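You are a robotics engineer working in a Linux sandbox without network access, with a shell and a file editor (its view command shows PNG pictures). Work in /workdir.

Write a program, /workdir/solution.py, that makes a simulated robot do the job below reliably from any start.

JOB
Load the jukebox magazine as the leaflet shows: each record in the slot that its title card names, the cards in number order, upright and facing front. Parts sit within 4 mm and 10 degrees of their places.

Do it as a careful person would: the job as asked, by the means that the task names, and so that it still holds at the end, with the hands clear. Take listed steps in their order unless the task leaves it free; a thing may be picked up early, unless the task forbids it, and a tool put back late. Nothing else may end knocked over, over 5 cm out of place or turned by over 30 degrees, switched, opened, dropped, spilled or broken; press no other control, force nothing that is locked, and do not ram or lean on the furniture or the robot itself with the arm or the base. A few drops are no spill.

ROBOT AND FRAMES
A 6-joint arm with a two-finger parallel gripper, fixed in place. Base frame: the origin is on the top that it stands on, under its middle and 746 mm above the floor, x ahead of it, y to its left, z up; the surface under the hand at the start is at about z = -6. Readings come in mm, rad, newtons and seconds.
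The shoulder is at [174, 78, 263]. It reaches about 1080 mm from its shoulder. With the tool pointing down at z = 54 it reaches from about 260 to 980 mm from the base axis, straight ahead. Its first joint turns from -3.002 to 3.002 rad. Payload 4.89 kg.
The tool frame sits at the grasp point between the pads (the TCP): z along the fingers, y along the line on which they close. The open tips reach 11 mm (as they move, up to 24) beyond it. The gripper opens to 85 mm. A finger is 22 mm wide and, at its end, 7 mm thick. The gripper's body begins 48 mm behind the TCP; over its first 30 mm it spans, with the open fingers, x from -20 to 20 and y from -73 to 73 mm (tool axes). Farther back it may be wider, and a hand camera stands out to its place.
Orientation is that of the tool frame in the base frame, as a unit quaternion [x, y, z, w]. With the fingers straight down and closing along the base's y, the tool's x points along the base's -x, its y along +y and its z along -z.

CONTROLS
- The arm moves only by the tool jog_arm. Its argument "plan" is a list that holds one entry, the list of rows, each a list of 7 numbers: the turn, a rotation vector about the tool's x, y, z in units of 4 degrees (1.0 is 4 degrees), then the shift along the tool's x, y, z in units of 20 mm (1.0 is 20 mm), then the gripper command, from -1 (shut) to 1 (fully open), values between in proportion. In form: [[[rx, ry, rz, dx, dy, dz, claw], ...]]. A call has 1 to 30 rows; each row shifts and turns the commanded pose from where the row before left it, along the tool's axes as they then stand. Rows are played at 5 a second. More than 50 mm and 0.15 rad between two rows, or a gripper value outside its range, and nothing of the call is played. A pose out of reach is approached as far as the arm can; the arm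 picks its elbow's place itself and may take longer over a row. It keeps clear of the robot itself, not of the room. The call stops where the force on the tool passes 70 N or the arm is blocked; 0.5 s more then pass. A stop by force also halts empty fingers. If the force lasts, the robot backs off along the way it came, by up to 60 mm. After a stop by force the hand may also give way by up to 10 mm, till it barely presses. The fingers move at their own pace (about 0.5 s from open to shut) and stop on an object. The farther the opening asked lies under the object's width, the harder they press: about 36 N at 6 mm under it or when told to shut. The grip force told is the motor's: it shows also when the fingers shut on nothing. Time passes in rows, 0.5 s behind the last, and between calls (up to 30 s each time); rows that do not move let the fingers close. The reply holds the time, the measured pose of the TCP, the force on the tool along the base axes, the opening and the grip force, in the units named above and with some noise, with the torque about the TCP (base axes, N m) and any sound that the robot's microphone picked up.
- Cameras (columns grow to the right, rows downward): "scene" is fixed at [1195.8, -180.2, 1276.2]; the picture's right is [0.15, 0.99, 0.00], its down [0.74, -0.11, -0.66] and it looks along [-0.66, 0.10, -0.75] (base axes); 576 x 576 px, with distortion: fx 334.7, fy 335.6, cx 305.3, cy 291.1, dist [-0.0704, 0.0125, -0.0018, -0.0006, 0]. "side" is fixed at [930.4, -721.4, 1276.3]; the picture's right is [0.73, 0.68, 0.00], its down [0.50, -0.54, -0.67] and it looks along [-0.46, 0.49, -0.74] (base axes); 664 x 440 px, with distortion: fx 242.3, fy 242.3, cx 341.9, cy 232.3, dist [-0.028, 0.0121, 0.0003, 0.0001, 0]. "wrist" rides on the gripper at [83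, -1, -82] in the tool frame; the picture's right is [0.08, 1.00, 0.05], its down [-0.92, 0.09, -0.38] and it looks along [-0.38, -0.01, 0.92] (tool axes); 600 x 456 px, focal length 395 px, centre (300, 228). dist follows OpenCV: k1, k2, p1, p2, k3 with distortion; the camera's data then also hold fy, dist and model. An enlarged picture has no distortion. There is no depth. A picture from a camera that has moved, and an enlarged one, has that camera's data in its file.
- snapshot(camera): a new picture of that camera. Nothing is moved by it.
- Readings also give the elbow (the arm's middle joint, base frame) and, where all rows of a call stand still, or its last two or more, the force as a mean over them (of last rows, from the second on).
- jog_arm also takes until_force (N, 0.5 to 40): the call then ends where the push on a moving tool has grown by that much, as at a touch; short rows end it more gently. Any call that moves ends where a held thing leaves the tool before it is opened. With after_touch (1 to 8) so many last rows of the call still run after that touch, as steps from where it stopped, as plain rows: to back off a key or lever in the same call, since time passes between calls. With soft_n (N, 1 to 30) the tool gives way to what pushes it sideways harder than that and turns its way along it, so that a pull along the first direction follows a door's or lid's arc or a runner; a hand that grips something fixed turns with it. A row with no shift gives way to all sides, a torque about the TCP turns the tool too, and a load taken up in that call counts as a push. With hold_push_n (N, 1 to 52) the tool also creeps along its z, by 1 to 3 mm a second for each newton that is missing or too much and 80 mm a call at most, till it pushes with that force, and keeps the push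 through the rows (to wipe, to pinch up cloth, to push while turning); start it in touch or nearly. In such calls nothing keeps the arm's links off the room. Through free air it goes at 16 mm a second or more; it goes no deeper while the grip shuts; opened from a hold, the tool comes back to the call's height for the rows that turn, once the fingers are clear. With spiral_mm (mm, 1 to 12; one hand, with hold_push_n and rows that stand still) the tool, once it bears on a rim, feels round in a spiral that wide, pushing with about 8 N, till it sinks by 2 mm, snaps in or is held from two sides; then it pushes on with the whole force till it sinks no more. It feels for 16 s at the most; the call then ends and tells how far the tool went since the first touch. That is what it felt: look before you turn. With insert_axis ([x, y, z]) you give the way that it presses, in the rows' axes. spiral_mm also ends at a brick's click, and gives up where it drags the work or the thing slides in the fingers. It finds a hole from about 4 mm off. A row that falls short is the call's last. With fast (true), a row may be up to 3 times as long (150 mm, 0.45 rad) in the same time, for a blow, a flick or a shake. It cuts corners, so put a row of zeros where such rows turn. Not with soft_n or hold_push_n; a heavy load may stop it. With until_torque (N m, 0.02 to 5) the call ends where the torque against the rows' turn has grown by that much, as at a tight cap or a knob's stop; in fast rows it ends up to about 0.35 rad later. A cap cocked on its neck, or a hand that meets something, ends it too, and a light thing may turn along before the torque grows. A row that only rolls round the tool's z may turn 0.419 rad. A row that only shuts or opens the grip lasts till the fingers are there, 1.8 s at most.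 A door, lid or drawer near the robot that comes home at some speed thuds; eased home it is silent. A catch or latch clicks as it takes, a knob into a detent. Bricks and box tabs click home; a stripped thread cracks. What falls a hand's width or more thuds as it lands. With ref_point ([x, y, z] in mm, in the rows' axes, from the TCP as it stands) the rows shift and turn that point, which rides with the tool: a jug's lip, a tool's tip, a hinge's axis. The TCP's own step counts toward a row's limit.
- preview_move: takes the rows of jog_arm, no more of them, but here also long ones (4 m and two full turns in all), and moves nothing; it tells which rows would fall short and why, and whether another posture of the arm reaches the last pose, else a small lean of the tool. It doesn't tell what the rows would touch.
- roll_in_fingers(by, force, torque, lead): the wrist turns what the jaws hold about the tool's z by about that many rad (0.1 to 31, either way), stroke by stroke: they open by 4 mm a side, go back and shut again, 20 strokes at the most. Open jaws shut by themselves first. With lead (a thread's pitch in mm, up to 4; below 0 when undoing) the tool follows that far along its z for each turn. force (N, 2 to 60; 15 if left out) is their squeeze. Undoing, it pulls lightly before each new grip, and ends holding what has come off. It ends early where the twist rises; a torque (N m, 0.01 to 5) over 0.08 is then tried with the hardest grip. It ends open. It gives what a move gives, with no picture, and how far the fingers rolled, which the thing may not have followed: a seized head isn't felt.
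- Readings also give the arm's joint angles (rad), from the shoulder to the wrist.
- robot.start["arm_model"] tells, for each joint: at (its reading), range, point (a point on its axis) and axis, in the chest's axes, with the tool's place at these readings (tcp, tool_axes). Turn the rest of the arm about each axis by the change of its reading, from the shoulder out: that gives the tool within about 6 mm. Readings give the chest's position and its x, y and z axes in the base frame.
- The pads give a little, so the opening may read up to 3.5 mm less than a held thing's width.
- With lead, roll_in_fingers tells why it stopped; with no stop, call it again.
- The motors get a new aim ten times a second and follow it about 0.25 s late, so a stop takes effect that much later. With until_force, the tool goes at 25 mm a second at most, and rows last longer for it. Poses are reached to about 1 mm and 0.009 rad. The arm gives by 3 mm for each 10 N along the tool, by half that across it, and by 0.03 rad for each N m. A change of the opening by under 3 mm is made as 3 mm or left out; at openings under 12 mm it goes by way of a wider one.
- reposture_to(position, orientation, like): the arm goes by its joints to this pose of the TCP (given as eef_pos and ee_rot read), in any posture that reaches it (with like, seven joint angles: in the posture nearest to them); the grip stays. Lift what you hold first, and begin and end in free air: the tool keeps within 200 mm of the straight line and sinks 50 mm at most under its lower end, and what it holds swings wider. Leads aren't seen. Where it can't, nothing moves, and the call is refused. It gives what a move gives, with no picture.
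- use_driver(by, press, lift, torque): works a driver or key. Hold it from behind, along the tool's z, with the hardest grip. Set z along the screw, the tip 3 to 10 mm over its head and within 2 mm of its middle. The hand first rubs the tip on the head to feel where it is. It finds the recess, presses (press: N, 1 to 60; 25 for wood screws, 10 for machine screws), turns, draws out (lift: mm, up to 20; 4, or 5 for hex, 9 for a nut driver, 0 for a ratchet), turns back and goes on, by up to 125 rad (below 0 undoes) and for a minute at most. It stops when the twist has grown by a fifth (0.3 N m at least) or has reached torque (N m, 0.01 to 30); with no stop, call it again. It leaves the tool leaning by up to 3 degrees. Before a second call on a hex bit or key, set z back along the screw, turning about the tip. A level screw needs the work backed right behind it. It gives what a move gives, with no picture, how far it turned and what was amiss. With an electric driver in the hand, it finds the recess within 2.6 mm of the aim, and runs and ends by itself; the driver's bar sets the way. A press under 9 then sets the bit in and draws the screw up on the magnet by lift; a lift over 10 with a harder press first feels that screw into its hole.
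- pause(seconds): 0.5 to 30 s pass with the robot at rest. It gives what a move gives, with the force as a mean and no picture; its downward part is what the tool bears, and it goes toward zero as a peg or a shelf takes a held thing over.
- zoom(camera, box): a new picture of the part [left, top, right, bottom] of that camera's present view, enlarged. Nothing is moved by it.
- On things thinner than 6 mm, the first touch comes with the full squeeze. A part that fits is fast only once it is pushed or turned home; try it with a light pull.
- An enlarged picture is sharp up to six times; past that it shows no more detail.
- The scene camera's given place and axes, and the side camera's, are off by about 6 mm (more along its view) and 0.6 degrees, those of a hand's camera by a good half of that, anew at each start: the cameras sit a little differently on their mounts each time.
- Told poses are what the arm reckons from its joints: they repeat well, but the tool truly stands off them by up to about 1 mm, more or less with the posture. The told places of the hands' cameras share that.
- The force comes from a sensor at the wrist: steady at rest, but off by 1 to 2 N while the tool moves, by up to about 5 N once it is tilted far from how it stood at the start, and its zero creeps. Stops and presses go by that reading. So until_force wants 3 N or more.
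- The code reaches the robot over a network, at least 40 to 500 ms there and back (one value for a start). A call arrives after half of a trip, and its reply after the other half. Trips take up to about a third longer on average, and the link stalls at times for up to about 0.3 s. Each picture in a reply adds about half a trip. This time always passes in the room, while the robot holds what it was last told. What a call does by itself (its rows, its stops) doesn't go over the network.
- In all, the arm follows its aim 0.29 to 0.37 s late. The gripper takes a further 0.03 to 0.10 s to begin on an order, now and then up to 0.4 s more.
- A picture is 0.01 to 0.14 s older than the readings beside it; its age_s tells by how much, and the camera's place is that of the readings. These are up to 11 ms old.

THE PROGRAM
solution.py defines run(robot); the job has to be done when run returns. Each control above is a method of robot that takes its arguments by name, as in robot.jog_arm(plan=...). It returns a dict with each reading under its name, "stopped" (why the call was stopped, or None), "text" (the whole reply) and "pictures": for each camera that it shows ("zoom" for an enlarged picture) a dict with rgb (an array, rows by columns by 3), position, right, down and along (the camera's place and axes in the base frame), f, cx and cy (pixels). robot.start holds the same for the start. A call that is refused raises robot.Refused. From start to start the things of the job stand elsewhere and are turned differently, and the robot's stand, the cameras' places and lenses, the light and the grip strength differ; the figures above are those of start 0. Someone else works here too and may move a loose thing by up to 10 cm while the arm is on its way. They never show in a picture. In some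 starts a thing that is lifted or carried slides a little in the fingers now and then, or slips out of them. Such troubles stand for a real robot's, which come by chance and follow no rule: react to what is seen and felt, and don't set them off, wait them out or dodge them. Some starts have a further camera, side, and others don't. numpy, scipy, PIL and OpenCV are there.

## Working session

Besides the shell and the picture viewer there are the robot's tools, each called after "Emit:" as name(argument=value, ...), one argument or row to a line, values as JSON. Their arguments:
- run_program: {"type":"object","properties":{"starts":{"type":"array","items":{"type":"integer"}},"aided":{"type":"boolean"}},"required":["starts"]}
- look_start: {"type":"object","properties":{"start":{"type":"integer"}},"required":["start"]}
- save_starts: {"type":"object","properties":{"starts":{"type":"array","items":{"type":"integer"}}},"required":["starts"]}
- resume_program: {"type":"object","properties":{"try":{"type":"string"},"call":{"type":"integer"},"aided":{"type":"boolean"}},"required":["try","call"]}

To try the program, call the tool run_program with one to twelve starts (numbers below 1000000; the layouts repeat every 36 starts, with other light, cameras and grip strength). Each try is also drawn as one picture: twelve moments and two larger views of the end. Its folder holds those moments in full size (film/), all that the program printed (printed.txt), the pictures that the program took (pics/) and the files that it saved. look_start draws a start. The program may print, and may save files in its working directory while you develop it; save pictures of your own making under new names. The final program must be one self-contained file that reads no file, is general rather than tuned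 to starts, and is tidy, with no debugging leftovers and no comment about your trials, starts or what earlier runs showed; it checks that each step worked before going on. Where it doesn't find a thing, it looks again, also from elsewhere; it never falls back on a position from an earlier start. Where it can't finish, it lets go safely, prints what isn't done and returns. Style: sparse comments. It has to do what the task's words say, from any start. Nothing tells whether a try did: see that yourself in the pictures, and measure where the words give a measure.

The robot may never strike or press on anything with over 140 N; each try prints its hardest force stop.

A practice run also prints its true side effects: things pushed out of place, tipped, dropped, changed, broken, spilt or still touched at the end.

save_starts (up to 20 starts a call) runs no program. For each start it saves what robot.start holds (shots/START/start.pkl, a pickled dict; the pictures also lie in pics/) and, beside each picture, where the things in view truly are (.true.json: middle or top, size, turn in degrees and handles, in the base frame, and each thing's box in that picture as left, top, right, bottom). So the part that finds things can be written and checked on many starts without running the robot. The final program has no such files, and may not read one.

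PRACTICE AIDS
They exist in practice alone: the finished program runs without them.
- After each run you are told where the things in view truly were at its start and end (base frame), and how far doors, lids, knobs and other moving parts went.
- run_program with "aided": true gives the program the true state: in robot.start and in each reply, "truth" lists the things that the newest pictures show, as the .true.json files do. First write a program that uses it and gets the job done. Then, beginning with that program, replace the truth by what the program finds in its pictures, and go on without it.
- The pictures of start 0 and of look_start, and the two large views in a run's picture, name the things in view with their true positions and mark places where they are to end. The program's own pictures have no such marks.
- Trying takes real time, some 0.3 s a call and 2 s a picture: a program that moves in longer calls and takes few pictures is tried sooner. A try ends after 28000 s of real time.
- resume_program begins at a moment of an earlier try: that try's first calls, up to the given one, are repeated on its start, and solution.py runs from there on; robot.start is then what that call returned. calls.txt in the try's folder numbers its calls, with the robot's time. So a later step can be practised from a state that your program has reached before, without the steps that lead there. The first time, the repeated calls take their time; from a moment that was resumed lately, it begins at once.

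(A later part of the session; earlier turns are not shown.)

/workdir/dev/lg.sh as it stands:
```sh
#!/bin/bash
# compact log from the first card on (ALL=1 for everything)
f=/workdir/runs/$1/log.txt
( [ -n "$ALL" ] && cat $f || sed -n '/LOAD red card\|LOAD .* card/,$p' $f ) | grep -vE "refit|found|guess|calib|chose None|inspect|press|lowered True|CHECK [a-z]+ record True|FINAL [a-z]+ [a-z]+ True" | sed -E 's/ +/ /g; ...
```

```bash
cd /workdir; cat > dev/lr.sh <<'E'
#!/bin/bash
# only the episodes with trouble
for d in "$@"; do echo "== $d"; ALL=1 /workdir/dev/lg.sh $d ${W:-135} | awk '/LOAD/{if(k)printf "%s",b; b=""; k=0} /PRINT|STOP|CRASH|MOVED|False|LOCATED/{k=1} !/NOTE OOR|slipped|^ |LOAD/{ if($0~/CHECK.*True/){ if(!c[$3 $4]++) b=b $0 "\n"} else if(k) b=b $0 "\n"} END{if(k)printf "%s",b}' | sed -E 's/ at \[[^]]*\]//; s/ None$//; s/ card//'; done
E
chmod +x dev/lr.sh; dev/lr.sh 018_start{0,1,3,12}
```

```text
== 018_start0
387 LOCATED yellow printed H [61.6 -199 1.5] up [0 -10 -0.] err [-0.2 0.4 1.3] tilt 90 yaw -34
391 chose (0, 1) [134.5 0 0 ] 49
405 took 37.6 37.1 [0.7 -1 4.3] inhand [-25.8 1.2 21.7] tilt 90
405 STAND
405 chose (0, 20) [77.7 -83.3 1.4] 50
414 over (array([1.8, -0.1, 0.8]), [33.0, 111.0])
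552 lowered False [-0.2 -1.9 16.1] inhand [12.8 0.2 27.2] tilt 0
554 REGRIP
568 held [-2.8 -0.9] true [-2.3 -0.9 -1.4] 1
570 took 3.2 3.0 [-0.6 -1.1 -0.2] inhand [13.4 -1.1 26.3] tilt 1
570 PRINT green: it had shifted in the fingers
578 held [-0 1.7] true [-0.1 0.7 -0.9] 0
608 lowered False [1.2 -2.3 15.8] inhand [13.6 -0.2 25.9] tilt 0
610 REGRIP
624 held [-0.8 1.5] true [-0.4 1.5 -1.4] 0
626 took 3.2 3.0 [-0.8 -0.7 0.6] inhand [13.8 -0.9 26.3] tilt 0
626 PRINT green: it had shifted in the fingers
635 held [0.6 0.8] true [0.1 0.6 -1.1] 0
666 lowered False [1.5 -3.4 15.6] inhand [13.8 -0.5 25.7] tilt 0
668 REGRIP
682 held [-1.2 1.3] true [-1 0.7 -1.4] 2
684 took 3.2 3.0 [-0.7 -0.8 0.4] inhand [13.2 -0.6 26.3] tilt 0
684 PRINT green: it had shifted in the fingers
692 held [0.2 1.1] true [-0.1 0.5 -0.9] 0
724 lowered False [-1.7 -3.4 15.5] inhand [13 0.4 25.6] tilt 0
726 REGRIP
739 held [-1 2.8] true [-0.5 2.9 -1.4] 1
742 took 3.2 3.0 [-1.3 -1.2 0.5] inhand [14.3 -0.1 26 ] tilt 0
742 PRINT green: it had shifted in the fingers
750 held [0.4 1 ] true [-0.1 0.2 -0.8] 0
781 lowered False [1.2 -0.3 16.2] inhand [14 0.2 25.2] tilt 0
783 REGRIP
797 held [-0.4 2.1] true [-0.2 0.1 -1.4] 6
799 took 3.2 3.0 [-0.6 -1.1 0.3] inhand [12.8 -0.5 26.2] tilt 0
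799 PRINT green: it had shifted in the fingers
807 held [-0 0.8] true [-0.5 0.2 -0.4] 0
838 lowered False [0.4 -8 10.5] inhand [13.1 -0.3 25.6] tilt 0
840 REGRIP
854 held [-1.8 0.5] true [-1.7 -0.1 -1.4] 0
856 took 3.2 3.0 [-0.8 -1.6 0.4] inhand [13.6 -0.9 27.1] tilt 0
856 PRINT green: it had shifted in the fingers
864 held [0.4 1.1] true [0.1 0.6 -1.7] 1
893 lowered False [-0.3 -2.4 16.9] inhand [13.4 0.2 27 ] tilt 0
894 REGRIP
908 held [-1.2 1.7] true [-1 0.7 -1.4] 2
910 took 3.2 3.0 [-0.7 -1 0.2] inhand [13.4 0.3 26.2] tilt 0
910 PRINT green: it had shifted in the fingers
918 held [-0 1.] true [0.2 0.2 -0.8] 0
950 lowered False [0.6 3.1 15.8] inhand [13.2 -0.4 25.9] tilt 0
952 REGRIP
965 held [-0.6 1.4] true [-0.4 1.5 -1.4] 0
968 took 3.2 3.0 [-0.2 -1.8 -0.3] inhand [13.6 0.1 26.5] tilt 0
968 PRINT green: it had shifted in the fingers
976 held [-0 1.] true [0 -0.1 -1.2] 0
1008 lowered False [-0.7 -4.5 15.9] inhand [13 -0.9 26 ] tilt 0
1009 REGRIP
1023 held [-2.2 2 ] true [-2.6 2 -1.4] 2
1025 took 3.2 3.0 [-0.8 -0.7 0.1] inhand [13.1 -0.5 26.5] tilt 0
1025 PRINT green: it had shifted in the fingers
1025 chose (8, 64) [-3.1 5 -32.6] 15
1030 over (array([0.4, 1.3, -0.7]), [23.0, 57.0])
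1163 LOCATED purple printed H [-328.8 -175.4 1.5] up [0 -10 -0.] err [0.4 0.5 1.3] tilt 90 yaw -71
1166 chose (0, 1) [97.8 0 -0 ] 49
1179 took 37.2 37.1 [-1.9 -1 4.4] inhand [-24.3 -0.2 23 ] tilt 90
1179 STAND
1179 PRINT purple: there is no room to set it down
1179 chose (0, 64) [180.1 -0 0.1] 49
1187 over (array([0.7, 0.5, -0.1]), [24.0, 28.0])
1224 LOCATED purple printed H [1.1 -189.4 4.6] up [0 -10 -0.4] err [-0.3 -0.3 0.3] tilt 90 yaw 11
1228 chose (0, 576) [0.4 -0.1 -0 ] 49
1240 took 37.2 37.1 [-0.4 -1 5.3] inhand [0.5 -0.3 21.8] tilt 90
1240 LAY
1240 chose (0, 64) [0.1 -0.3 2.1] 49
1245 over (array([0.2, 0.4, 0.9]), [24.0, 28.0])
1277 LOCATED purple printed H [0.4 -189.8 5 ] up [0.1 -10 -0.3] err [0.5 0.4 0.7] tilt 90 yaw 11
1281 chose (0, 576) [-0.1 -0.5 -0 ] 49
1293 took 36.8 37.1 [-2.1 -1.4 4.4] inhand [0.6 -0.7 21.7] tilt 90
1293 LAY
1293 chose (0, 64) [0.1 0.1 2 ] 49
1298 over (array([0.1, 0.9, -0.1]), [23.0, 28.0])
1330 LOCATED purple printed H [-0.6 -190 5.2] up [0 -10 -0.4] err [0.3 -0.2 0.9] tilt 90 yaw 11
1334 chose (0, 576) [0.1 -0.3 -0 ] 49
1345 took 37.2 37.2 [-2.9 -1.2 7.4] inhand [1.4 0.1 18.8] tilt 90
1345 LAY
1345 chose (0, 64) [0.2 0.2 2.2] 49
1350 over (array([0.1, 0.7, 0.1]), [22.0, 28.0])
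1381 LOCATED purple printed H [-0.1 -189.9 4.9] up [0.1 -10 -0.4] err [-0.2 0.1 0.5] tilt 90 yaw 11
1385 chose (0, 576) [0.3 -0.3 -0 ] 49
1397 took 37.2 37.1 [-2.6 -1.2 7.3] inhand [0.4 -0.4 18.7] tilt 90
1397 LAY
1397 chose (0, 64) [0.1 0.1 2.1] 49
1401 over (array([-0.3, 0.9, -0.2]), [23.0, 27.0])
1433 LOCATED purple printed H [-0.8 -190.1 5.3] up [0 -10 -0.4] err [0.5 0.7 0.9] tilt 90 yaw 12
1436 chose (0, 576) [0.4 -0.1 -0 ] 49
1448 took 37.2 37.2 [-2.5 -1.3 4.8] inhand [1.2 -0.5 18.6] tilt 90
1448 LAY
1448 chose (6, 64) [-0.2 28.6 2.2] 49
1454 over (array([1.2, 1.4, 0.5]), [22.0, 63.0])
1487 LOCATED purple printed H [-1.7 -191.7 4.8] up [-0 -10 -0.4] err [0.3 -0 0.5] tilt 90 yaw 15
1491 chose (0, 576) [4 0.1 -0 ] 49
1503 took 37.2 37.2 [-1.9 -1.5 5.5] inhand [1.1 -0.2 18.8] tilt 90
1503 LAY
1503 chose (0, 64) [0.2 0.1 2.3] 49
1508 over (array([0.1, 0.9, 0.3]), [24.0, 29.0])
1521 CHECK red record False sup 0.90 [-1.9 0.6 -0 ] [0 -0 0.] true [0.4 0.4 0.2] tilt 90 yaw -90
1561 PRINT red record: it is in neither the rack nor the magazine
1585 CHECK yellow False sup 0.55 [98.4 -34.3 27.8] [-5.3 90.2 -5.4] true [105.3 -46.9 -3.3] tilt 90 yaw 90
1742 CHECK green False sup 0.52 [224.2 -100.2 -4.7] [-32.6 -3 10.7] true [224.9 -103.4 -51.4] tilt 90 yaw 11
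1779 CHECK purple False sup 0.51 [224.1 -61.8 4.3] [-89.7 -8.5 9.2] true [228.6 -63 -23.4] tilt 90 yaw 11
1800 LOCATED purple printed H [-0.5 -189.7 4.6] up [-0 -10 -0.4] err [-0.1 -0.3 0.3] tilt 90 yaw 11
1803 chose (0, 576) [0 0 -0.] 49
1815 took 37.2 37.1 [-3.3 -1 7.9] inhand [0.8 -0.4 18.5] tilt 90
1815 LAY
1815 chose (0, 64) [-0.1 0.1 2.1] 49
1820 over (array([-0.6, 1.1, 0.7]), [23.0, 28.0])
1851 LOCATED purple printed H [-0.8 -189.6 4.9] up [-0.1 -10 -0.4] err [0.1 0.4 0.5] tilt 90 yaw 11
1856 chose (0, 576) [0 0.3 -0 ] 49
1867 took 37.2 37.1 [-2 -0.5 6.4] inhand [0.9 -0.7 18.6] tilt 90
1867 LAY
1867 chose (0, 64) [-0.2 -0 2.1] 49
1872 over (array([-0.3, 1.6, 0.7]), [23.0, 28.0])
1903 LOCATED purple printed H [-1.3 -189.9 4.7] up [0 -10 -0.4] err [0.6 0.2 0.3] tilt 90 yaw 11
1906 chose (0, 576) [-0 -0.1 -0 ] 49
1918 took 37.2 37.1 [-1.4 -1.8 6.6] inhand [1.1 0.3 18.7] tilt 90
1918 LAY
1918 chose (0, 64) [-0.1 -0.2 2 ] 49
1923 over (array([0.3, 0.5, 0.1]), [23.0, 28.0])
1956 LOCATED purple printed H [-0.8 -190.2 4.8] up [-0 -10 -0.4] err [0.6 0.7 0.5] tilt 90 yaw 11
1959 chose (0, 576) [0.1 0 -0 ] 49
1971 took 37.2 37.2 [-1.2 0.5 4.5] inhand [-0.6 0.1 18.9] tilt 90
1971 LAY
1971 chose (0, 64) [0.1 -0.1 2.1] 49
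1976 over (array([-0.2, 0.2, -0.3]), [23.0, 28.0])
2007 LOCATED purple printed H [-0.3 -189.6 4.9] up [-0.1 -10 -0.4] err [-0.2 -0.3 0.6] tilt 90 yaw 11
2012 chose (0, 576) [0.5 0.5 -0 ] 49
2024 took 37.2 37.2 [-2.4 -1.8 7.2] inhand [0.5 -0.5 18.8] tilt 90
2024 LAY
2024 chose (0, 64) [-0 -0.1 2.2] 49
2029 over (array([-0.1, 0.9, -0.2]), [22.0, 28.0])
2060 LOCATED purple printed H [0.2 -190.3 4.9] up [0 -10 -0.4] err [0 0.5 0.6] tilt 90 yaw 11
2064 chose (0, 576) [0.3 -0.1 -0 ] 49
2076 took 37.2 37.1 [-2.4 -1 6.6] inhand [0.9 -0.2 18.7] tilt 90
2076 LAY
2076 chose (0, 64) [0.1 0 2.1] 49
2081 over (array([-0.4, 1.2, 0.6]), [23.0, 28.0])
2112 LOCATED purple printed H [0.1 -189.1 4.7] up [0.1 -10 -0.3] err [0.1 0.7 0.4] tilt 90 yaw 11
2115 chose (0, 576) [-0.1 -0.3 -0 ] 49
2126 took 36.8 37.1 [-2.6 -0.9 6.4] inhand [0.5 -0.2 18.8] tilt 90
2126 LAY
2126 chose (0, 64) [-0.2 0.3 1.9] 49
2131 over (array([0 , 0.5, 0.3]), [24.0, 29.0])
2163 LOCATED purple printed H [-0.2 -189.9 4.8] up [0 -10 -0.4] err [-0.1 0 0.5] tilt 90 yaw 11
2167 chose (0, 576) [-0.1 -0.2 -0 ] 49
2179 took 36.8 37.2 [-1.9 -1.3 4.8] inhand [0.4 -0.4 18.6] tilt 90
2179 LAY
2179 chose (0, 64) [-0 0.1 2.2] 49
2184 over (array([0.2, 0.9, -0.1]), [23.0, 28.0])
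2214 LOCATED purple printed H [-0.5 -189.9 5.4] up [-0.2 -10 -0.4] err [0.1 -0.2 1.1] tilt 90 yaw 11
2218 chose (0, 576) [0.7 1 -0 ] 49
2229 took 37.2 37.2 [-1.1 0.6 3.8] inhand [-1 -0.3 18.7] tilt 90
2229 LAY
2229 chose (6, 64) [-0 28.4 2.1] 49
2234 over (array([0.1, 1.1, 0.6]), [24.0, 63.0])
2240 PRINT Not done: the red record is not in its place
2240 PRINT Not done: the yellow is not in its place
2240 PRINT Not done: the green is not in its place
2240 PRINT Not done: the purple is not in its place
2244 FINAL red record False true [0.3 0.3 0.2] tilt 90 yaw -90
2244 FINAL yellow False true [105.4 -46.9 -3.3] tilt 90 yaw 90
2244 FINAL green False true [219.4 -105 -51.4] tilt 90 yaw 11
2244 FINAL purple False true [226.3 -65.2 -23.4] tilt 90 yaw 11
== 018_start1
374 LOCATED yellow H [-163.2 -107.4 13.4] up [-2.1 9.5 -2.2] err [0.2 -0.5 -0.6] tilt 102 yaw -45
377 chose (2, 576) [-46.9 12.3 4.7] 50
389 took 37.9 38.1 [-1.1 -0.4 3.8] inhand [-16.5 0 16.3] tilt 101
389 LAY
389 chose (38, 64) [-0.2 28.9 -8.9] 50
395 over (array([0.3, -0 , -0.3]), [26.0, 68.0])
425 LOCATED yellow H [-2.7 -190.3 1.5] up [0 10 0.] err [0.8 -0.6 -0.6] tilt 90 yaw -1
428 chose (0, 2) [-3.5 -0 0 ] 50
439 PRINT yellow: the fingers did not close on it
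469 LOCATED yellow printed H [62.2 -219.7 1.5] up [0 -10 -0.] err [-0.2 -0.7 -0.6] tilt 90 yaw -60
472 chose (0, 1) [117.8 0 -0 ] 50
486 took 37.9 38.1 [-1.1 -0.8 5.7] inhand [-27.4 -0.2 20.7] tilt 90
486 STAND
486 chose (0, 20) [87 -83.1 1.6] 50
493 over (array([0.2, 0 , -0.3]), [37.0, 117.0])
530 LOCATED yellow H [-178.1 -85.9 49.4] up [9.8 -2.1 -0 ] err [0.3 -0.6 0.4] tilt 90 yaw 90
533 chose (96, 576) [192.1 -48.5 -18.1] 20 [-13 0.7 16 ]
549 took 3.1 3.0 [-1.6 0.7 2.8] inhand [10.9 -0.7 17.5] tilt 90
549 LAY
549 chose (8, 64) [-24.6 32.6 -39.9] 15
560 over (array([-0.6, -0 , 0.1]), [25.0, 61.0])
590 LOCATED yellow H [3.7 -183.5 1.5] up [0 10 0.] err [0.6 -0.8 -0.6] tilt 90 yaw 176
593 chose (0, 2) [-6.4 -0 -0 ] 50
604 took 37.9 38.1 [-1 -0.3 5.5] inhand [-25.9 -0.4 20.7] tilt 90
604 STAND
604 chose (3, 20) [90.1 -83.1 -1.5] 50
612 over (array([0 , 0.2, 0.1]), [37.0, 117.0])
647 LOCATED yellow H [-177.1 -85.8 49.1] up [-9.8 -2.1 0 ] err [-0.6 -1 0.1] tilt 90 yaw 90
649 chose (92, 576) [164.2 48.3 -18.9] 20 [-13 -0.7 16 ]
664 took 3.1 3.0 [1.8 -0.7 1.7] inhand [7.2 -0 34.6] tilt 90
664 LAY
664 chose (8, 64) [24.6 -32.8 -39.8] 15
673 over (array([-0.2, 0 , 0.2]), [27.0, 61.0])
676 NOTE the forearm leant on something, up to 80 N
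706 LOCATED yellow H [4.6 -212.3 1.5] up [-0 10 -0.] err [-0.1 0.1 -0.6] tilt 90 yaw -3
708 chose (0, 2) [175 0 0.] 50
724 took 38.4 38.1 [0.7 1.3 4.9] inhand [-26.4 -0.2 20.7] tilt 90
724 STAND
724 chose (3, 20) [88.9 -82.9 -0.3] 50
731 over (array([-0.9, 0.2, 0.9]), [35.0, 115.0])
766 LOCATED yellow H [-177.2 -86.1 49.5] up [9.8 -2.1 -0 ] err [-0.4 -0.9 0.5] tilt 90 yaw 90
769 chose (96, 576) [192.4 -48.4 -18.5] 20 [-13 0.7 16 ]
785 took 3.1 3.0 [-2.1 0.6 3.4] inhand [11.1 -0.6 18.3] tilt 90
785 LAY
785 chose (8, 64) [-24.4 32.8 -40.1] 15
796 over (array([0.6, 0.3, 0.4]), [26.0, 62.0])
882 LOCATED blue H [-165.4 -140.6 1.5] up [-0 10 -0.] err [-0.1 0 -0.6] tilt 90 yaw -8
885 chose (0, 2) [169.6 0 -0 ] 50
901 took 37.9 38.1 [-1.8 0.1 5.8] inhand [-26.3 0.1 20.8] tilt 90
901 STAND
901 chose (3, 28) [86.4 -83.1 2.1] 50
908 over (array([-0.6, -0.3, 0.7]), [36.0, 116.0])
943 LOCATED blue H [-177.8 -86.8 53.8] up [-9.8 -2 0 ] err [0.5 0.3 4.8] tilt 90 yaw 90
946 chose (92, 576) [164.5 48.5 -17.7] 20 [-13 -0.7 16 ]
961 took 3.1 3.0 [1.3 -0.4 1.2] inhand [11 -0.3 38 ] tilt 90
961 LAY
961 chose (46, 64) [-76.1 48.4 18.2] 15
974 over (array([4.9, -4.4, 0.2]), [20.0, 101.0])
1003 LOCATED blue H [-43.7 -195.1 4.8] up [-0.7 10 -0.6] err [0.7 -0.8 0.7] tilt 89 yaw 8
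1005 chose (0, 576) [186.5 4 0 ] 50
1022 took 37.9 38.2 [-1.5 -0.8 5.4] inhand [-1.4 -0 19.6] tilt 89
1022 LAY
1022 chose (32, 64) [-0.1 -0.2 -3.6] 50
1033 over (array([0 , -0.1, -0.5]), [25.0, 31.0])
1062 LOCATED blue H [-0.2 -190.3 5.2] up [-0 10 -0.5] err [-0.2 0 0.1] tilt 90 yaw -178
1065 chose (0, 576) [179.8 0.2 0 ] 50
1081 took 37.9 38.2 [-1.4 -0.7 5.8] inhand [0.2 -0.1 20.6] tilt 90
1081 LAY
1081 chose (32, 64) [0.1 -0.1 -3.3] 50
1091 over (array([0.4, -0.3, -0.2]), [25.0, 31.0])
1121 LOCATED blue H [-0.4 -189.6 5 ] up [-0 10 0.5] err [-0.5 -0.7 -0.1] tilt 90 yaw 2
1124 chose (0, 576) [0.1 0.2 -0 ] 50
1136 took 37.9 38.2 [-2.2 -1.2 8.4] inhand [0.3 0 17.7] tilt 90
1136 LAY
1136 chose (38, 64) [-0.2 28.5 2.8] 50
1142 over (array([0 , 0 , -0.2]), [26.0, 68.0])
1171 LOCATED blue H [4 -187.1 5.3] up [0 10 -0.6] err [0.6 -0.8 0.2] tilt 90 yaw -1
1174 chose (0, 576) [176.9 -0 0 ] 50
1190 took 38.4 38.2 [-2 -1 8.3] inhand [-0.5 0 17.8] tilt 90
1190 LAY
1190 chose (38, 64) [-0.1 28.7 -3.3] 50
1201 over (array([-0.7, -0.6, 0 ]), [27.0, 70.0])
1230 LOCATED blue H [-2.1 -191.7 5.8] up [0 10 0.6] err [0.2 -0.1 0.7] tilt 90 yaw -177
1233 chose (0, 576) [1.1 -0 -0 ] 50
1245 took 37.9 38.2 [-1.4 -0.5 5.7] inhand [-0.3 -0.4 17.6] tilt 90
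1245 LAY
1245 chose (38, 64) [-0.2 28.6 3.5] 50
1251 over (array([1.1, -1.1, -0.4]), [25.0, 68.0])
1281 LOCATED blue H [-3 -186.2 5.5] up [-0 10 -0.5] err [0.4 0 0.4] tilt 90 yaw -177
1283 chose (0, 576) [181.4 0.1 0 ] 50
1300 took 37.9 38.2 [-0.3 -0.7 6.6] inhand [-0.1 -0 17.6] tilt 90
1300 LAY
1300 chose (38, 64) [0.2 28.6 -3.1] 50
1311 over (array([0.9, -0.6, 0.3]), [25.0, 67.0])
1354 CHECK orange False sup 0.78 [0.3 0.5 -0 ] [-0.3 0.1 -0.4] true [0.3 1.6 0.2] tilt 5 yaw 1
1375 LOCATED orange printed done H [-276.9 -75.4 29.6] up [0 -1.3 9.9] err [0.5 -0.2 0.5] tilt 5 yaw 1
1413 CHECK purple True sup 1.00 [0.2 1.2 -0.1] [-5.3 -0.4 -0.2] true [-0.1 1.7 0.2] tilt 5 yaw 1
1436 CHECK red False sup 0.39 [-0.5 0.8 -0.1] [-3.6 -0.2 -0.1] true [15.7 -8.7 25.1] tilt 66 yaw 24
1469 LOCATED red printed H [-348.3 -43.1 77.8] up [-8.9 2.2 4.1] err [-0.4 -0.4 -0.2] tilt 66 yaw 25
1472 chose (14, 124) [4.1 24.7 14 ] 20 [-26 -0.7 16 ]
1482 took 3.1 3.0 [-0.3 0 1.8] inhand [17.7 1.2 43.2] tilt 66
1482 REGRIP
1496 held [5.4 1.5] true [1.2 0.8 6.1] 0
1501 took 3.1 3.0 [0.1 -0 -0.1] inhand [-18 -0.3 19 ] tilt 1
1509 held [-6.8 0.6] true [-5 0.5 7.1] 0
1510 REGRIP
1525 held [-6.4 0.9] true [-4.5 0 6.1] 1
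1528 took 3.1 3.0 [-0.4 -0.2 0.7] inhand [-9.9 0.4 19.7] tilt 0
1528 PRINT red: it had shifted in the fingers
1536 held [1.2 0.4] true [2.7 -0.4 7.1] 0
1571 CHECK yellow False sup 0.55 [280.5 -147.6 -5.6] [-32.9 -0.4 1.4] true [289.5 -145.1 -50.6] tilt 90 yaw -173
1604 CHECK blue False sup 0.44 [367.7 -107.6 21.5] [88 23.3 -21.5] true [374.6 -106.4 -23.7] tilt 90 yaw 6
1626 LOCATED blue H [7.2 -190.4 5.7] up [0 10 -0.6] err [0.2 -0.3 0.6] tilt 90 yaw 6
1629 chose (0, 576) [184.6 -0.1 0 ] 50
1646 took 37.9 38.2 [-1.6 -1 5.3] inhand [-0.4 -0.2 17.7] tilt 90
1646 LAY
1646 chose (38, 64) [-0 28.7 -3.5] 50
1657 over (array([-0 , -0.6, 0.4]), [25.0, 69.0])
1687 LOCATED blue H [-1.4 -189.4 5 ] up [-0.1 10 -0.4] err [0.2 -0.5 -0.1] tilt 90 yaw -178
1690 chose (0, 576) [180.4 0.4 0 ] 50
1706 took 37.9 38.2 [-1.5 -0.3 6 ] inhand [-0.1 0.6 17.8] tilt 90
1706 LAY
1706 chose (32, 64) [0.1 -0.1 -2.5] 50
1716 over (array([0 , 0.5, 0.5]), [26.0, 32.0])
1746 LOCATED blue H [-0.6 -189.7 5.5] up [-0 10 -0.6] err [-0.2 -0.8 0.5] tilt 90 yaw 2
< truncated lines 300-344 >
...s place
2147 FINAL yellow False true [268.9 -147 -50.6] tilt 90 yaw -176
2147 FINAL blue False true [370.4 -105.9 -23.7] tilt 90 yaw 2
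== 018_start3
376 LOCATED red printed H [3 -187.9 1.4] up [-0 -10 0.] err [-0.1 -1 -0.4] tilt 90 yaw 172
380 chose (0, 1) [-14.6 -0 -0 ] 53
392 took 40.9 40.8 [-0.1 0.6 5.5] inhand [-27.8 0.1 20.7] tilt 90
392 STAND
392 chose (0, 16) [84 -83.2 0.2] 53
400 over (array([1.1, 0.3, 0.8]), [32.0, 118.0])
688 lowered False [0.8 -4.4 18.1] inhand [14.9 0.1 26.4] tilt 0
690 REGRIP
704 held [-2.8 -2.1] true [-1.5 0.7 0.5] 6
706 took 3.7 3.0 [-0.2 0.7 0.4] inhand [16.1 -0.6 26.2] tilt 1
706 PRINT green: it had shifted in the fingers
714 held [-0.2 -0.5] true [1.4 0.3 -0 ] 0
741 lowered False [-0.6 -2.6 14.8] inhand [15.5 -0 27 ] tilt 0
743 REGRIP
757 held [-1.4 -1 ] true [1.2 0.9 -0.5] 2
759 took 3.7 3.0 [-0.2 0.4 1.1] inhand [18 0.3 27 ] tilt 0
759 PRINT green: it had shifted in the fingers
762 STOP load/insert/insert/move/travel/_jog stopped in row 13: the held thing left the tool; the commanded pose is now the measured on
790 LOCATED green H [-178.5 -170 1.4] up [0 10 0.] err [-0.6 -1.3 -0.4] tilt 90 yaw -30
793 chose (0, 2) [-35.8 -0 -0 ] 53
804 took 40.9 40.8 [-0.9 1.7 4.9] inhand [-27.2 -0.3 20.8] tilt 90
804 STAND
804 chose (3, 20) [84.1 -83.1 0.2] 53
813 over (array([0.4, 0.2, 0.5]), [34.0, 120.0])
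850 LOCATED green H [-261.1 -78.2 54.3] up [-10 -0.6 -0 ] err [-0.7 -0.9 4.4] tilt 90 yaw -89
853 chose (92, 576) [170.4 49.9 -4.9] 20 [-13 -0.7 16 ]
868 took 3.1 3.0 [-1.9 1.6 0.3] inhand [10.9 -0.1 40.2] tilt 90
868 LAY
868 chose (12, 64) [9.9 -39 -15.6] 15
881 over (array([6 , -0.8, -0.2]), [24.0, 66.0])
912 LOCATED green printed H [3.7 -171.5 1.4] up [0 -10 0.] err [0.5 -1.7 -0.4] tilt 90 yaw -171
914 chose (0, 1) [2.7 0 -0 ] 53
926 took 40.9 40.8 [0.4 1.1 7.1] inhand [-26.4 0.6 20.7] tilt 90
926 STAND
926 chose (0, 20) [84.4 -83 -0.1] 53
934 over (array([-0.7, -0.6, 0.5]), [33.0, 119.0])
969 LOCATED green printed H [-260 -75.7 53.5] up [-10 -0.1 0 ] err [-0.2 -1.4 3.6] tilt 90 yaw -89
972 chose (61, 124) [-7.1 29.7 -0.9] 20 [-24 -1.1 16 ]
983 took 3.7 3.0 [0.4 -0 1 ] inhand [11.7 -0.1 51 ] tilt 90
983 REGRIP
996 held [2.2 -1.4] true [4.1 0.2 -0.5] 0
1000 took 3.7 3.0 [-0.4 0.5 1 ] inhand [16.4 0.4 27.2] tilt 0
1008 held [-0 -0.5] true [1.7 -0.1 0.4] 0
1038 lowered False [0.1 -2.7 17.2] inhand [15.8 0.7 26.3] tilt 0
1040 REGRIP
1053 held [-1.4 -0.9] true [0.4 -0.1 -0.5] 2
1056 took 3.1 3.0 [0.5 1 0.8] inhand [16.3 0 27.1] tilt 1
1056 PRINT green: it had shifted in the fingers
1063 held [-0 -0.8] true [0.9 0.4 0.4] 0
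1093 lowered False [0.9 -3.2 17.7] inhand [16.2 0.1 26.7] tilt 1
1094 REGRIP
1108 held [-1.8 -2.1] true [-0.4 -1.1 -0.5] 0
1110 took 3.7 3.0 [0.5 0.7 0.7] inhand [16.3 0.2 27.9] tilt 0
1110 PRINT green: it had shifted in the fingers
1118 held [0.4 -1.1] true [1 -0.1 -0.6] 1
1145 lowered False [-1.1 -2.1 15.7] inhand [15.8 -0.1 26.9] tilt 0
1147 REGRIP
1149 STOP load/insert/insert/regrip/glide/travel/_jog stopped in row 11: the held thing left the tool; the commanded pose is now the me
1378 LOCATED orange H [-551.5 -39 50.4] up [-0.1 9.9 1.3] err [-159.5 -367.6 50.2] tilt 88 yaw -154
1382 chose (1, 576) [0.1 -0.6 0 ] 53
1393 PRINT orange: the fingers did not close on it
1607 LOCATED orange H [-553.8 -38.4 19.8] up [0 9.4 3.3] err [-160.4 -370 17.4] tilt 88 yaw -154
1611 DRAG
1611 PRINT orange: the fingers cannot get at it
1650 PRINT purple: it had shifted in the fingers
1658 held [4.2 0.8] true [3.2 -0.1 0.2] 0
1660 REGRIP
1672 held [-2.6 -1.3] true [2.3 0.1 -0.5] 2
1675 took 3.7 3.0 [0.7 -0.2 1.2] inhand [20.1 -0.3 26.3] tilt 0
1675 PRINT purple: it had shifted in the fingers
1682 held [4.6 0.3] true [5.4 -0.1 0.2] 0
1684 REGRIP
1697 held [-0 -2.4] true [4.3 -1.6 0.5] 3
1699 took 3.7 3.0 [0.3 -0.3 1.4] inhand [19 -0.1 26.4] tilt 0
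1699 PRINT purple: it had shifted in the fingers
1706 held [3.4 0.3] true [4.6 0.2 -0.2] 0
1738 lowered False [0.2 -1.9 11.2] inhand [19 0.3 27.4] tilt 0
1739 REGRIP
1752 held [-2.6 -1.4] true [3.2 0.1 -0.5] 3
1754 took 3.7 3.0 [0.4 -0.2 1.7] inhand [20.6 0.2 26.2] tilt 0
1754 PRINT purple: it had shifted in the fingers
1762 held [3.8 0.4] true [4.8 0.3 0.2] 0
1793 lowered False [-0.5 -1.9 12.8] inhand [20.8 0.4 25.7] tilt 0
1795 REGRIP
1807 held [-0.4 -0.4] true [5.9 1.3 -0.5] 3
1810 took 3.7 3.0 [-0.1 -0.1 1.4] inhand [21.9 -0.1 26.1] tilt 0
1810 PRINT purple: it had shifted in the fingers
1817 held [4.6 0.2] true [6.7 0.1 0 ] 1
1819 REGRIP
1832 held [-0.4 -2.1] true [5.1 -0.6 -0.5] 0
1834 took 3.1 3.0 [0.3 -0.6 1.6] inhand [21.1 0.3 26.5] tilt 0
1834 PRINT purple: it had shifted in the fingers
1837 STOP load/insert/insert/move/travel/_jog stopped in row 11: the held thing left the tool; the commanded pose is now the measured o
1863 LOCATED purple H [-85.2 -157.4 3.8] up [-0.2 9.9 1.2] err [-0.1 -1.4 0.2] tilt 94 yaw -173
1866 chose (0, 576) [0.3 1.2 -0 ] 53
1877 PRINT purple: a finger came down on something
1906 LOCATED purple H [-84.8 -157.8 3.7] up [0.3 9.9 -1.2] err [-0.7 -1 0.1] tilt 94 yaw -173
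1909 chose (0, 556) [180.7 -1.4 0 ] 53
1923 PRINT purple: a finger came down on something
1939 CHECK red record False sup 0.67 [1.8 -0.5 0 ] [-0.1 0 -0.1] true [2.3 -1.4 0.4] tilt 88 yaw -89
1965 LOCATED red record printed done H [-358.7 86.6 101 ] up [-0 -0 10.] err [-0.3 2.5 -0.5] tilt 88 yaw -89
1985 CHECK red False sup 0.48 [202 -38.7 25.8] [-5.3 89.7 -5.6] true [189.7 -36.5 -2.1] tilt 90 yaw -89
2199 LOCATED red H [-55.7 -3.5 37.5] up [0.2 1.5 9.9] err [-71.9 127.9 -13.6] tilt 90 yaw -89
2202 chose (80, 576) [181.2 -1.2 8.7] 20 [-13 0 16]
2217 PRINT red: the fingers did not close on it
2442 LOCATED red H [-48.7 -60.1 45.3] up [0.1 8.9 4.5] err [-10.7 130 -5.3] tilt 90 yaw -89
2445 chose (0, 576) [180.5 -0.6 -17.9] 53
2461 PRINT red: the fingers did not close on it
2696 LOCATED red printed H [-169.1 -80 48.6] up [-10 0.7 0 ] err [-0.9 -0.7 -1.7] tilt 90 yaw -89
2699 chose (12, 124) [20 49.7 6.2] 20 [-13 -0.7 16 ]
2710 PRINT red: the fingers did not close on it
2926 LOCATED red H [-471.1 105.6 42.1] up [-0 8.6 5 ] err [-228.4 -305.8 -8.7] tilt 90 yaw -89
2929 DRAG
3173 LOCATED red H [-51.9 -66.1 14.1] up [0 7 -7.2] err [-4.6 126 -38.7] tilt 90 yaw -89
3176 DRAG
3221 LOCATED red printed H [-169.7 -80.4 52.8] up [-10 -1 0.] err [-0.6 -1.4 2.8] tilt 90 yaw -89
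3224 chose (4, 118) [-20.6 69.1 -16.2] 20 [-13 -0.3 16 ]
3236 NOTE the forearm leant on something, up to 65 N
3236 PRINT red: a finger came down on something
3451 LOCATED red H [54.1 4.1 22.8] up [-0.1 0.2 10 ] err [-69.5 246 -29.5] tilt 90 yaw -89
3454 chose (80, 576) [0.2 0.4 1.2] 20 [-13 0 16]
3465 PRINT red: the fingers did not close on it
3570 LOCATED red printed H [-169.6 -80.2 52 ] up [-10 -1 0.] err [-0.8 -1.3 2 ] tilt 90 yaw -89
3573 chose (8, 90) [-11.8 49.4 -8.8] 20 [13 -0.7 16 ]
3584 took 3.7 3.0 [1.5 -2.1 -0.8] inhand [-10.7 0.1 18.8] tilt 90
3584 REGRIP
3598 held [1.6 -1.5] true [2.3 0.1 -0.5] 1
3601 took 3.1 3.0 [-0.2 -1.9 1.8] inhand [-12.8 0.1 27.7] tilt 1
3610 held [13.8 2.1] true [1.6 -0.2 0 ] 0
3613 REGRIP
3627 held [0.4 -1 ] true [2.3 -0.9 -0.5] 3
3630 took 3.7 3.0 [-0 -1.1 1.2] inhand [-11.9 0.1 27.7] tilt 0
3630 PRINT red: it had shifted in the fingers
3639 held [13.8 2.1] true [2.7 -1.1 -0.1] 0
3641 REGRIP
3655 held [1.4 -1.3] true [2.3 0.1 -0.5] 1
3657 took 3.7 3.0 [-0 -2 0.] inhand [-12.7 -0.8 26.5] tilt 0
3657 PRINT red: it had shifted in the fingers
3657 chose (8, 64) [3.1 -4.5 -32.9] 16
3662 over (array([1.2, 0.7, 0.2]), [23.0, 60.0])
3681 CHECK green False sup 0.53 [107.3 -102 -27.8] [0.1 -0.2 -0.2] true [62.2 -128.4 -50.4] tilt 90 yaw -11
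3703 LOCATED green printed H [-130 -176.8 1.4] up [0 -10 -0.] err [-0.7 -1.2 -0.4] tilt 90 yaw -11
3706 chose (0, 1) [162.7 0 -0 ] 53
3720 took 41.2 40.8 [0.8 -2.9 3.4] inhand [-29.7 0.4 20.8] tilt 90
3720 STAND
3720 chose (0, 32) [84.8 -83.2 -0.3] 53
3728 over (array([1.1, 0.1, 1 ]), [33.0, 119.0])
3788 LOCATED green printed H [-170.9 -91 49.6] up [-9.8 2.2 -0.1] err [-0.3 -0.7 0.4] tilt 90 yaw 91
3791 chose (12, 124) [8.6 48.6 19.4] 20 [-13 -0.7 16 ]
3802 took 3.7 3.0 [1 -2.7 -0.5] inhand [8.5 1.2 35.2] tilt 90
3802 REGRIP
3816 held [-0 -1.1] true [-0.5 -0.2 3.3] 0
3821 took 3.7 3.0 [1.1 -2.8 0.4] inhand [13.6 -0.2 22.3] tilt 0
3828 held [-2.2 -0.6] true [-0.5 -0.2 4.5] 0
3850 CHECK green True sup 0.98 [-0.8 -0.6 0 ] [0.9 -0.3 -0.3] true [-0.7 -0.4 0.7] tilt 1 yaw 1
3861 CHECK orange False sup 0.54 [-305.7 8.9 -9.3] [4.9 -101.6 -142.8] true [65.9 -87.4 -26.5] tilt 90 yaw -171
4027 LOCATED orange H [-52.4 -66.1 18.4] up [0 7.2 -7 ] err [-93.7 181.5 17.9] tilt 90 yaw -171
4030 chose (285, 576) [31.2 26.9 53.3] 10 [26 0.7 16 ]
4042 PRINT orange: the fingers did not close on it
4261 LOCATED orange H [-57.4 -66.1 14 ] up [-0.2 6.9 -7.2] err [-94.1 176.1 13.1] tilt 90 yaw -171
4264 DRAG
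4470 LOCATED orange H [-56.8 -66.1 14.2] up [0.1 6.9 7.3] err [-94.1 176.7 13.4] tilt 90 yaw -171
4474 DRAG
4704 LOCATED orange H [-47.9 -66.4 19.2] up [-0.2 7.2 7 ] err [-92.9 186.2 18.7] tilt 90 yaw -171
4707 chose (466, 556) [211.6 -27.7 -53.8] 20 [-26 -0.7 10 ]
4724 PRINT orange: the fingers did not close on it
4905 LOCATED orange H [52.3 -0.8 34.4] up [-0 0.7 -10 ] err [-153.5 299.7 35 ] tilt 90 yaw -171
4908 chose (204, 576) [180.3 -0.2 3.9] 20 [-13 0 16]
4923 PRINT orange: the fingers did not close on it
5132 LOCATED orange H [-57.1 -66.2 13.6] up [-0 6.9 -7.3] err [-94 176.4 12.7] tilt 90 yaw -171
5135 DRAG
5350 LOCATED orange H [52.4 0.8 34.3] up [-0 1.5 -9.9] err [-155.1 299.9 35 ] tilt 90 yaw -171
5353 chose (204, 546) [180.1 -0.3 8.6] 20 [13 0 16]
5368 PRINT orange: the fingers did not close on it
5548 LOCATED orange H [-544.6 -38.8 49.2] up [-0.1 9.9 1.6] err [-170.1 -342.2 50.9] tilt 90 yaw -171
5552 chose (1, 576) [-0 -0.8 0.3] 53
5565 PRINT orange: the fingers did not close on it
5743 LOCATED orange H [52.3 -47.5 28.8] up [-0.1 3.9 9.2] err [-103.5 295.2 29.1] tilt 90 yaw -171
5747 chose (80, 576) [180.2 0.3 23 ] 20 [-13 0 16]
5762 PRINT orange: the fingers did not close on it
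5779 CHECK purple False sup 0.43 [114.1 -70.1 -2 ] [5.7 -130.6 -115.9] true [99.8 -67.2 -26.5] tilt 90 yaw 175
5801 LOCATED purple H [-90.6 -159.6 1.4] up [0 10 0.] err [-0.4 -1.4 -0.4] tilt 90 yaw 175
5804 chose (0, 2) [-11 -0 -0.] 53
5816 took 40.9 40.8 [-1.7 -1.5 6.2] inhand [-25.6 -0 20.7] tilt 90
5816 STAND
5816 chose (3, 32) [85.2 -83.1 -1 ] 53
5824 over (array([0 , 0.5, 0.4]), [34.0, 120.0])
5859 LOCATED purple H [-170.9 -80.2 51 ] up [-9.9 1 -0 ] err [0.1 -0.6 0.9] tilt 90 yaw -89
5862 chose (1, 576) [84.8 -84.2 -0.1] 53
5877 took 40.9 40.8 [-3.7 -0.4 0.3] inhand [-1.3 1 17.5] tilt 90
5877 LAY
5877 chose (32, 64) [179.8 -0.1 0.1] 53
5885 over (array([1.8, -0.3, -0.3]), [24.0, 28.0])
5922 LOCATED purple H [1.2 -190.4 4.9] up [0 10 -0.5] err [0.4 -1.2 0.4] tilt 90 yaw 6
5925 chose (0, 576) [180 -0.2 0 ] 53
5942 took 40.9 40.9 [-2.5 -3.1 7 ] inhand [-1.9 -0.3 18.9] tilt 88
5942 LAY
5942 chose (32, 64) [-0 0.1 -3.1] 53
5953 over (array([0.8, 2.3, -0.1]), [25.0, 30.0])
5984 LOCATED purple H [-0.6 -190.4 5.2] up [0.2 10 0.2] err [0.2 -1.1 0.7] tilt 90 yaw -174
5987 chose (0, 576) [-0.5 -1.2 -0 ] 53
6000 took 40.9 40.8 [-1.7 -1 6.3] inhand [1.4 0 20 ] tilt 89
6000 LAY
6000 chose (32, 64) [-0 -0.1 1.2] 53
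6005 over (array([1.4, 0.4, 0.1]), [23.0, 29.0])
6036 LOCATED purple H [0.3 -189.9 4.9] up [-0 10 0.5] err [-0.3 -1.1 0.4] tilt 90 yaw -174
6039 chose (0, 576) [-0.1 0.1 -0 ] 53
6051 took 42.8 40.9 [-2.9 -0.8 8.9] inhand [0.2 0.6 17.6] tilt 90
6051 LAY
6051 chose (32, 64) [-0 -0 2.6] 55
6056 over (array([0.4, 0.2, -0.2]), [22.0, 28.0])
6087 LOCATED purple H [-0.6 -190 4.3] up [0 10 -0.2] err [-0.2 -1.1 -0.3] tilt 90 yaw -174
6091 chose (0, 576) [180.1 -0.2 0 ] 53
6107 took 42.5 40.9 [-1.1 -1.1 7.5] inhand [-2.2 -0.3 17.4] tilt 90
6107 LAY
6107 chose (32, 64) [0.1 0.1 -1.1] 54
6118 over (array([2 , 0.4, -0.4]), [24.0, 28.0])
6149 LOCATED purple H [-0 -189.5 3.9] up [0.1 10 0.1] err [0.3 -1.4 -0.8] tilt 90 yaw 7
6153 chose (0, 576) [180.8 -0.4 -0 ] 53
6168 took 41.5 40.8 [-2 -1.1 9 ] inhand [-2.2 -0.2 17.5] tilt 90
6168 LAY
6168 chose (32, 64) [-0.1 0.1 0.5] 54
6179 over (array([0.7, 0.6, -0.2]), [24.0, 28.0])
6213 LOCATED purple H [-0.4 -190.6 3.9] up [0.1 10 0.1] err [0.5 -0.9 -0.8] tilt 90 yaw -174
6216 chose (0, 576) [180.1 -0.6 -0 ] 53
6232 took 40.9 40.8 [-2.1 -0.8 10.4] inhand [-0.7 0.3 17.7] tilt 90
6232 LAY
6232 chose (32, 64) [-0.1 0.1 0.7] 53
6243 over (array([1.1, 0.4, -0.5]), [24.0, 29.0])
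6275 LOCATED purple H [0.5 -190.5 3.6] up [0 10 0.5] err [0.4 -1 -1 ] tilt 90 yaw 6
6278 chose (0, 576) [179.7 -0.1 -0 ] 53
6294 took 40.9 40.9 [0.5 -2.1 5.8] inhand [-1.2 0.3 17.8] tilt 90
6294 LAY
6294 chose (32, 64) [-0 -0.1 2.8] 53
6305 over (array([0.1, 1.8, 0.1]), [24.0, 30.0])
6311 PRINT Not done: the red is not in its place
6311 PRINT Not done: the orange is not in its place
6311 PRINT Not done: the purple is not in its place
6315 FINAL red False true [369.5 -128.2 -50.4] tilt 90 yaw 6
6315 FINAL orange False true [65.9 -87.4 -26.5] tilt 90 yaw -171
6315 FINAL purple False true [191.7 -88.6 -23.7] tilt 90 yaw -174
== 018_start12
485 LOCATED blue printed H [-16.4 -203.2 1.4] up [0 -10 0.] err [0.8 -0.7 0.4] tilt 90 yaw -177
488 chose (0, 1) [2.3 0 -0 ] 53
500 took 40.8 40.7 [-0.8 0.5 4.2] inhand [-27 -0.1 21.2] tilt 90
500 STAND
500 chose (0, 28) [90.3 -83 -1 ] 53
508 over (array([0.3, 1 , 0.9]), [40.0, 125.0])
547 LOCATED blue printed H [-154.9 -74.1 49.7] up [-9.8 2.2 -0 ] err [0.3 -0.8 1.1] tilt 90 yaw 90
550 chose (12, 124) [13.5 48.6 19 ] 20 [-13 -0.7 16 ]
562 took 3.6 3.0 [0.5 0.2 -1.3] inhand [9.5 0.3 36.5] tilt 90
562 REGRIP
575 held [-0.6 -1.7] true [1 -0.5 -1.2] 0
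580 took 3.6 3.0 [-0.7 -0.3 -0.4] inhand [-12.7 -0.7 28.7] tilt 0
588 held [0.4 0.1] true [1.8 -0.5 -0.9] 0
607 CHECK blue True sup 0.92 [-0.6 -1 0.1] [0.7 -0.2 -0.2] true [0.1 -0.8 0.4] tilt 1 yaw -0
699 LOCATED purple printed H [-242.2 -76.4 35.4] up [-7.8 -6 1.6] err [-0.2 -1.1 1.8] tilt 81 yaw -72
702 chose (5, 576) [107.5 -51.4 -6.7] 53
718 took 40.4 40.8 [1.1 1 -0.4] inhand [15.7 0.2 12.5] tilt 81
718 LAY
718 chose (6, 64) [180.2 -28.6 8.6] 52
725 over (array([1.6, 1.2, 0.3]), [29.0, 74.0])
764 LOCATED purple printed H [-4.8 -190.8 1.4] up [-0 -10 -0.] err [-0.2 -1.2 0.4] tilt 90 yaw 2
767 chose (0, 1) [181.6 -0 -0 ] 53
782 took 40.8 40.7 [-0.3 0.7 4.3] inhand [-27.8 0.3 21.3] tilt 90
782 STAND
782 chose (0, 28) [89 -83.1 0.5] 53
791 over (array([3 , 0.1, 0.7]), [39.0, 124.0])
847 LOCATED purple printed H [-155.2 -73.4 49.2] up [-9.7 2.3 0.1] err [-0.4 -1.2 0.6] tilt 90 yaw 90
850 chose (12, 124) [15.1 47.8 19.7] 20 [-13 -0.7 16 ]
861 took 3.6 3.0 [0.6 0.2 -1.1] inhand [9.6 0.6 35.5] tilt 90
861 REGRIP
875 held [-1.8 -0.6] true [0 -0.4 -1.2] 0
879 took 3.6 3.0 [0.1 -0.3 -0.4] inhand [16.8 -0.7 28.1] tilt 0
887 held [0.2 0.4] true [1.6 0.8 -0.8] 0
906 CHECK purple True sup 0.84 [-0.9 1.3 -0.1] [-5.5 -0.2 -0.1] true [-0.6 1.7 0.4] tilt 5 yaw -0
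```

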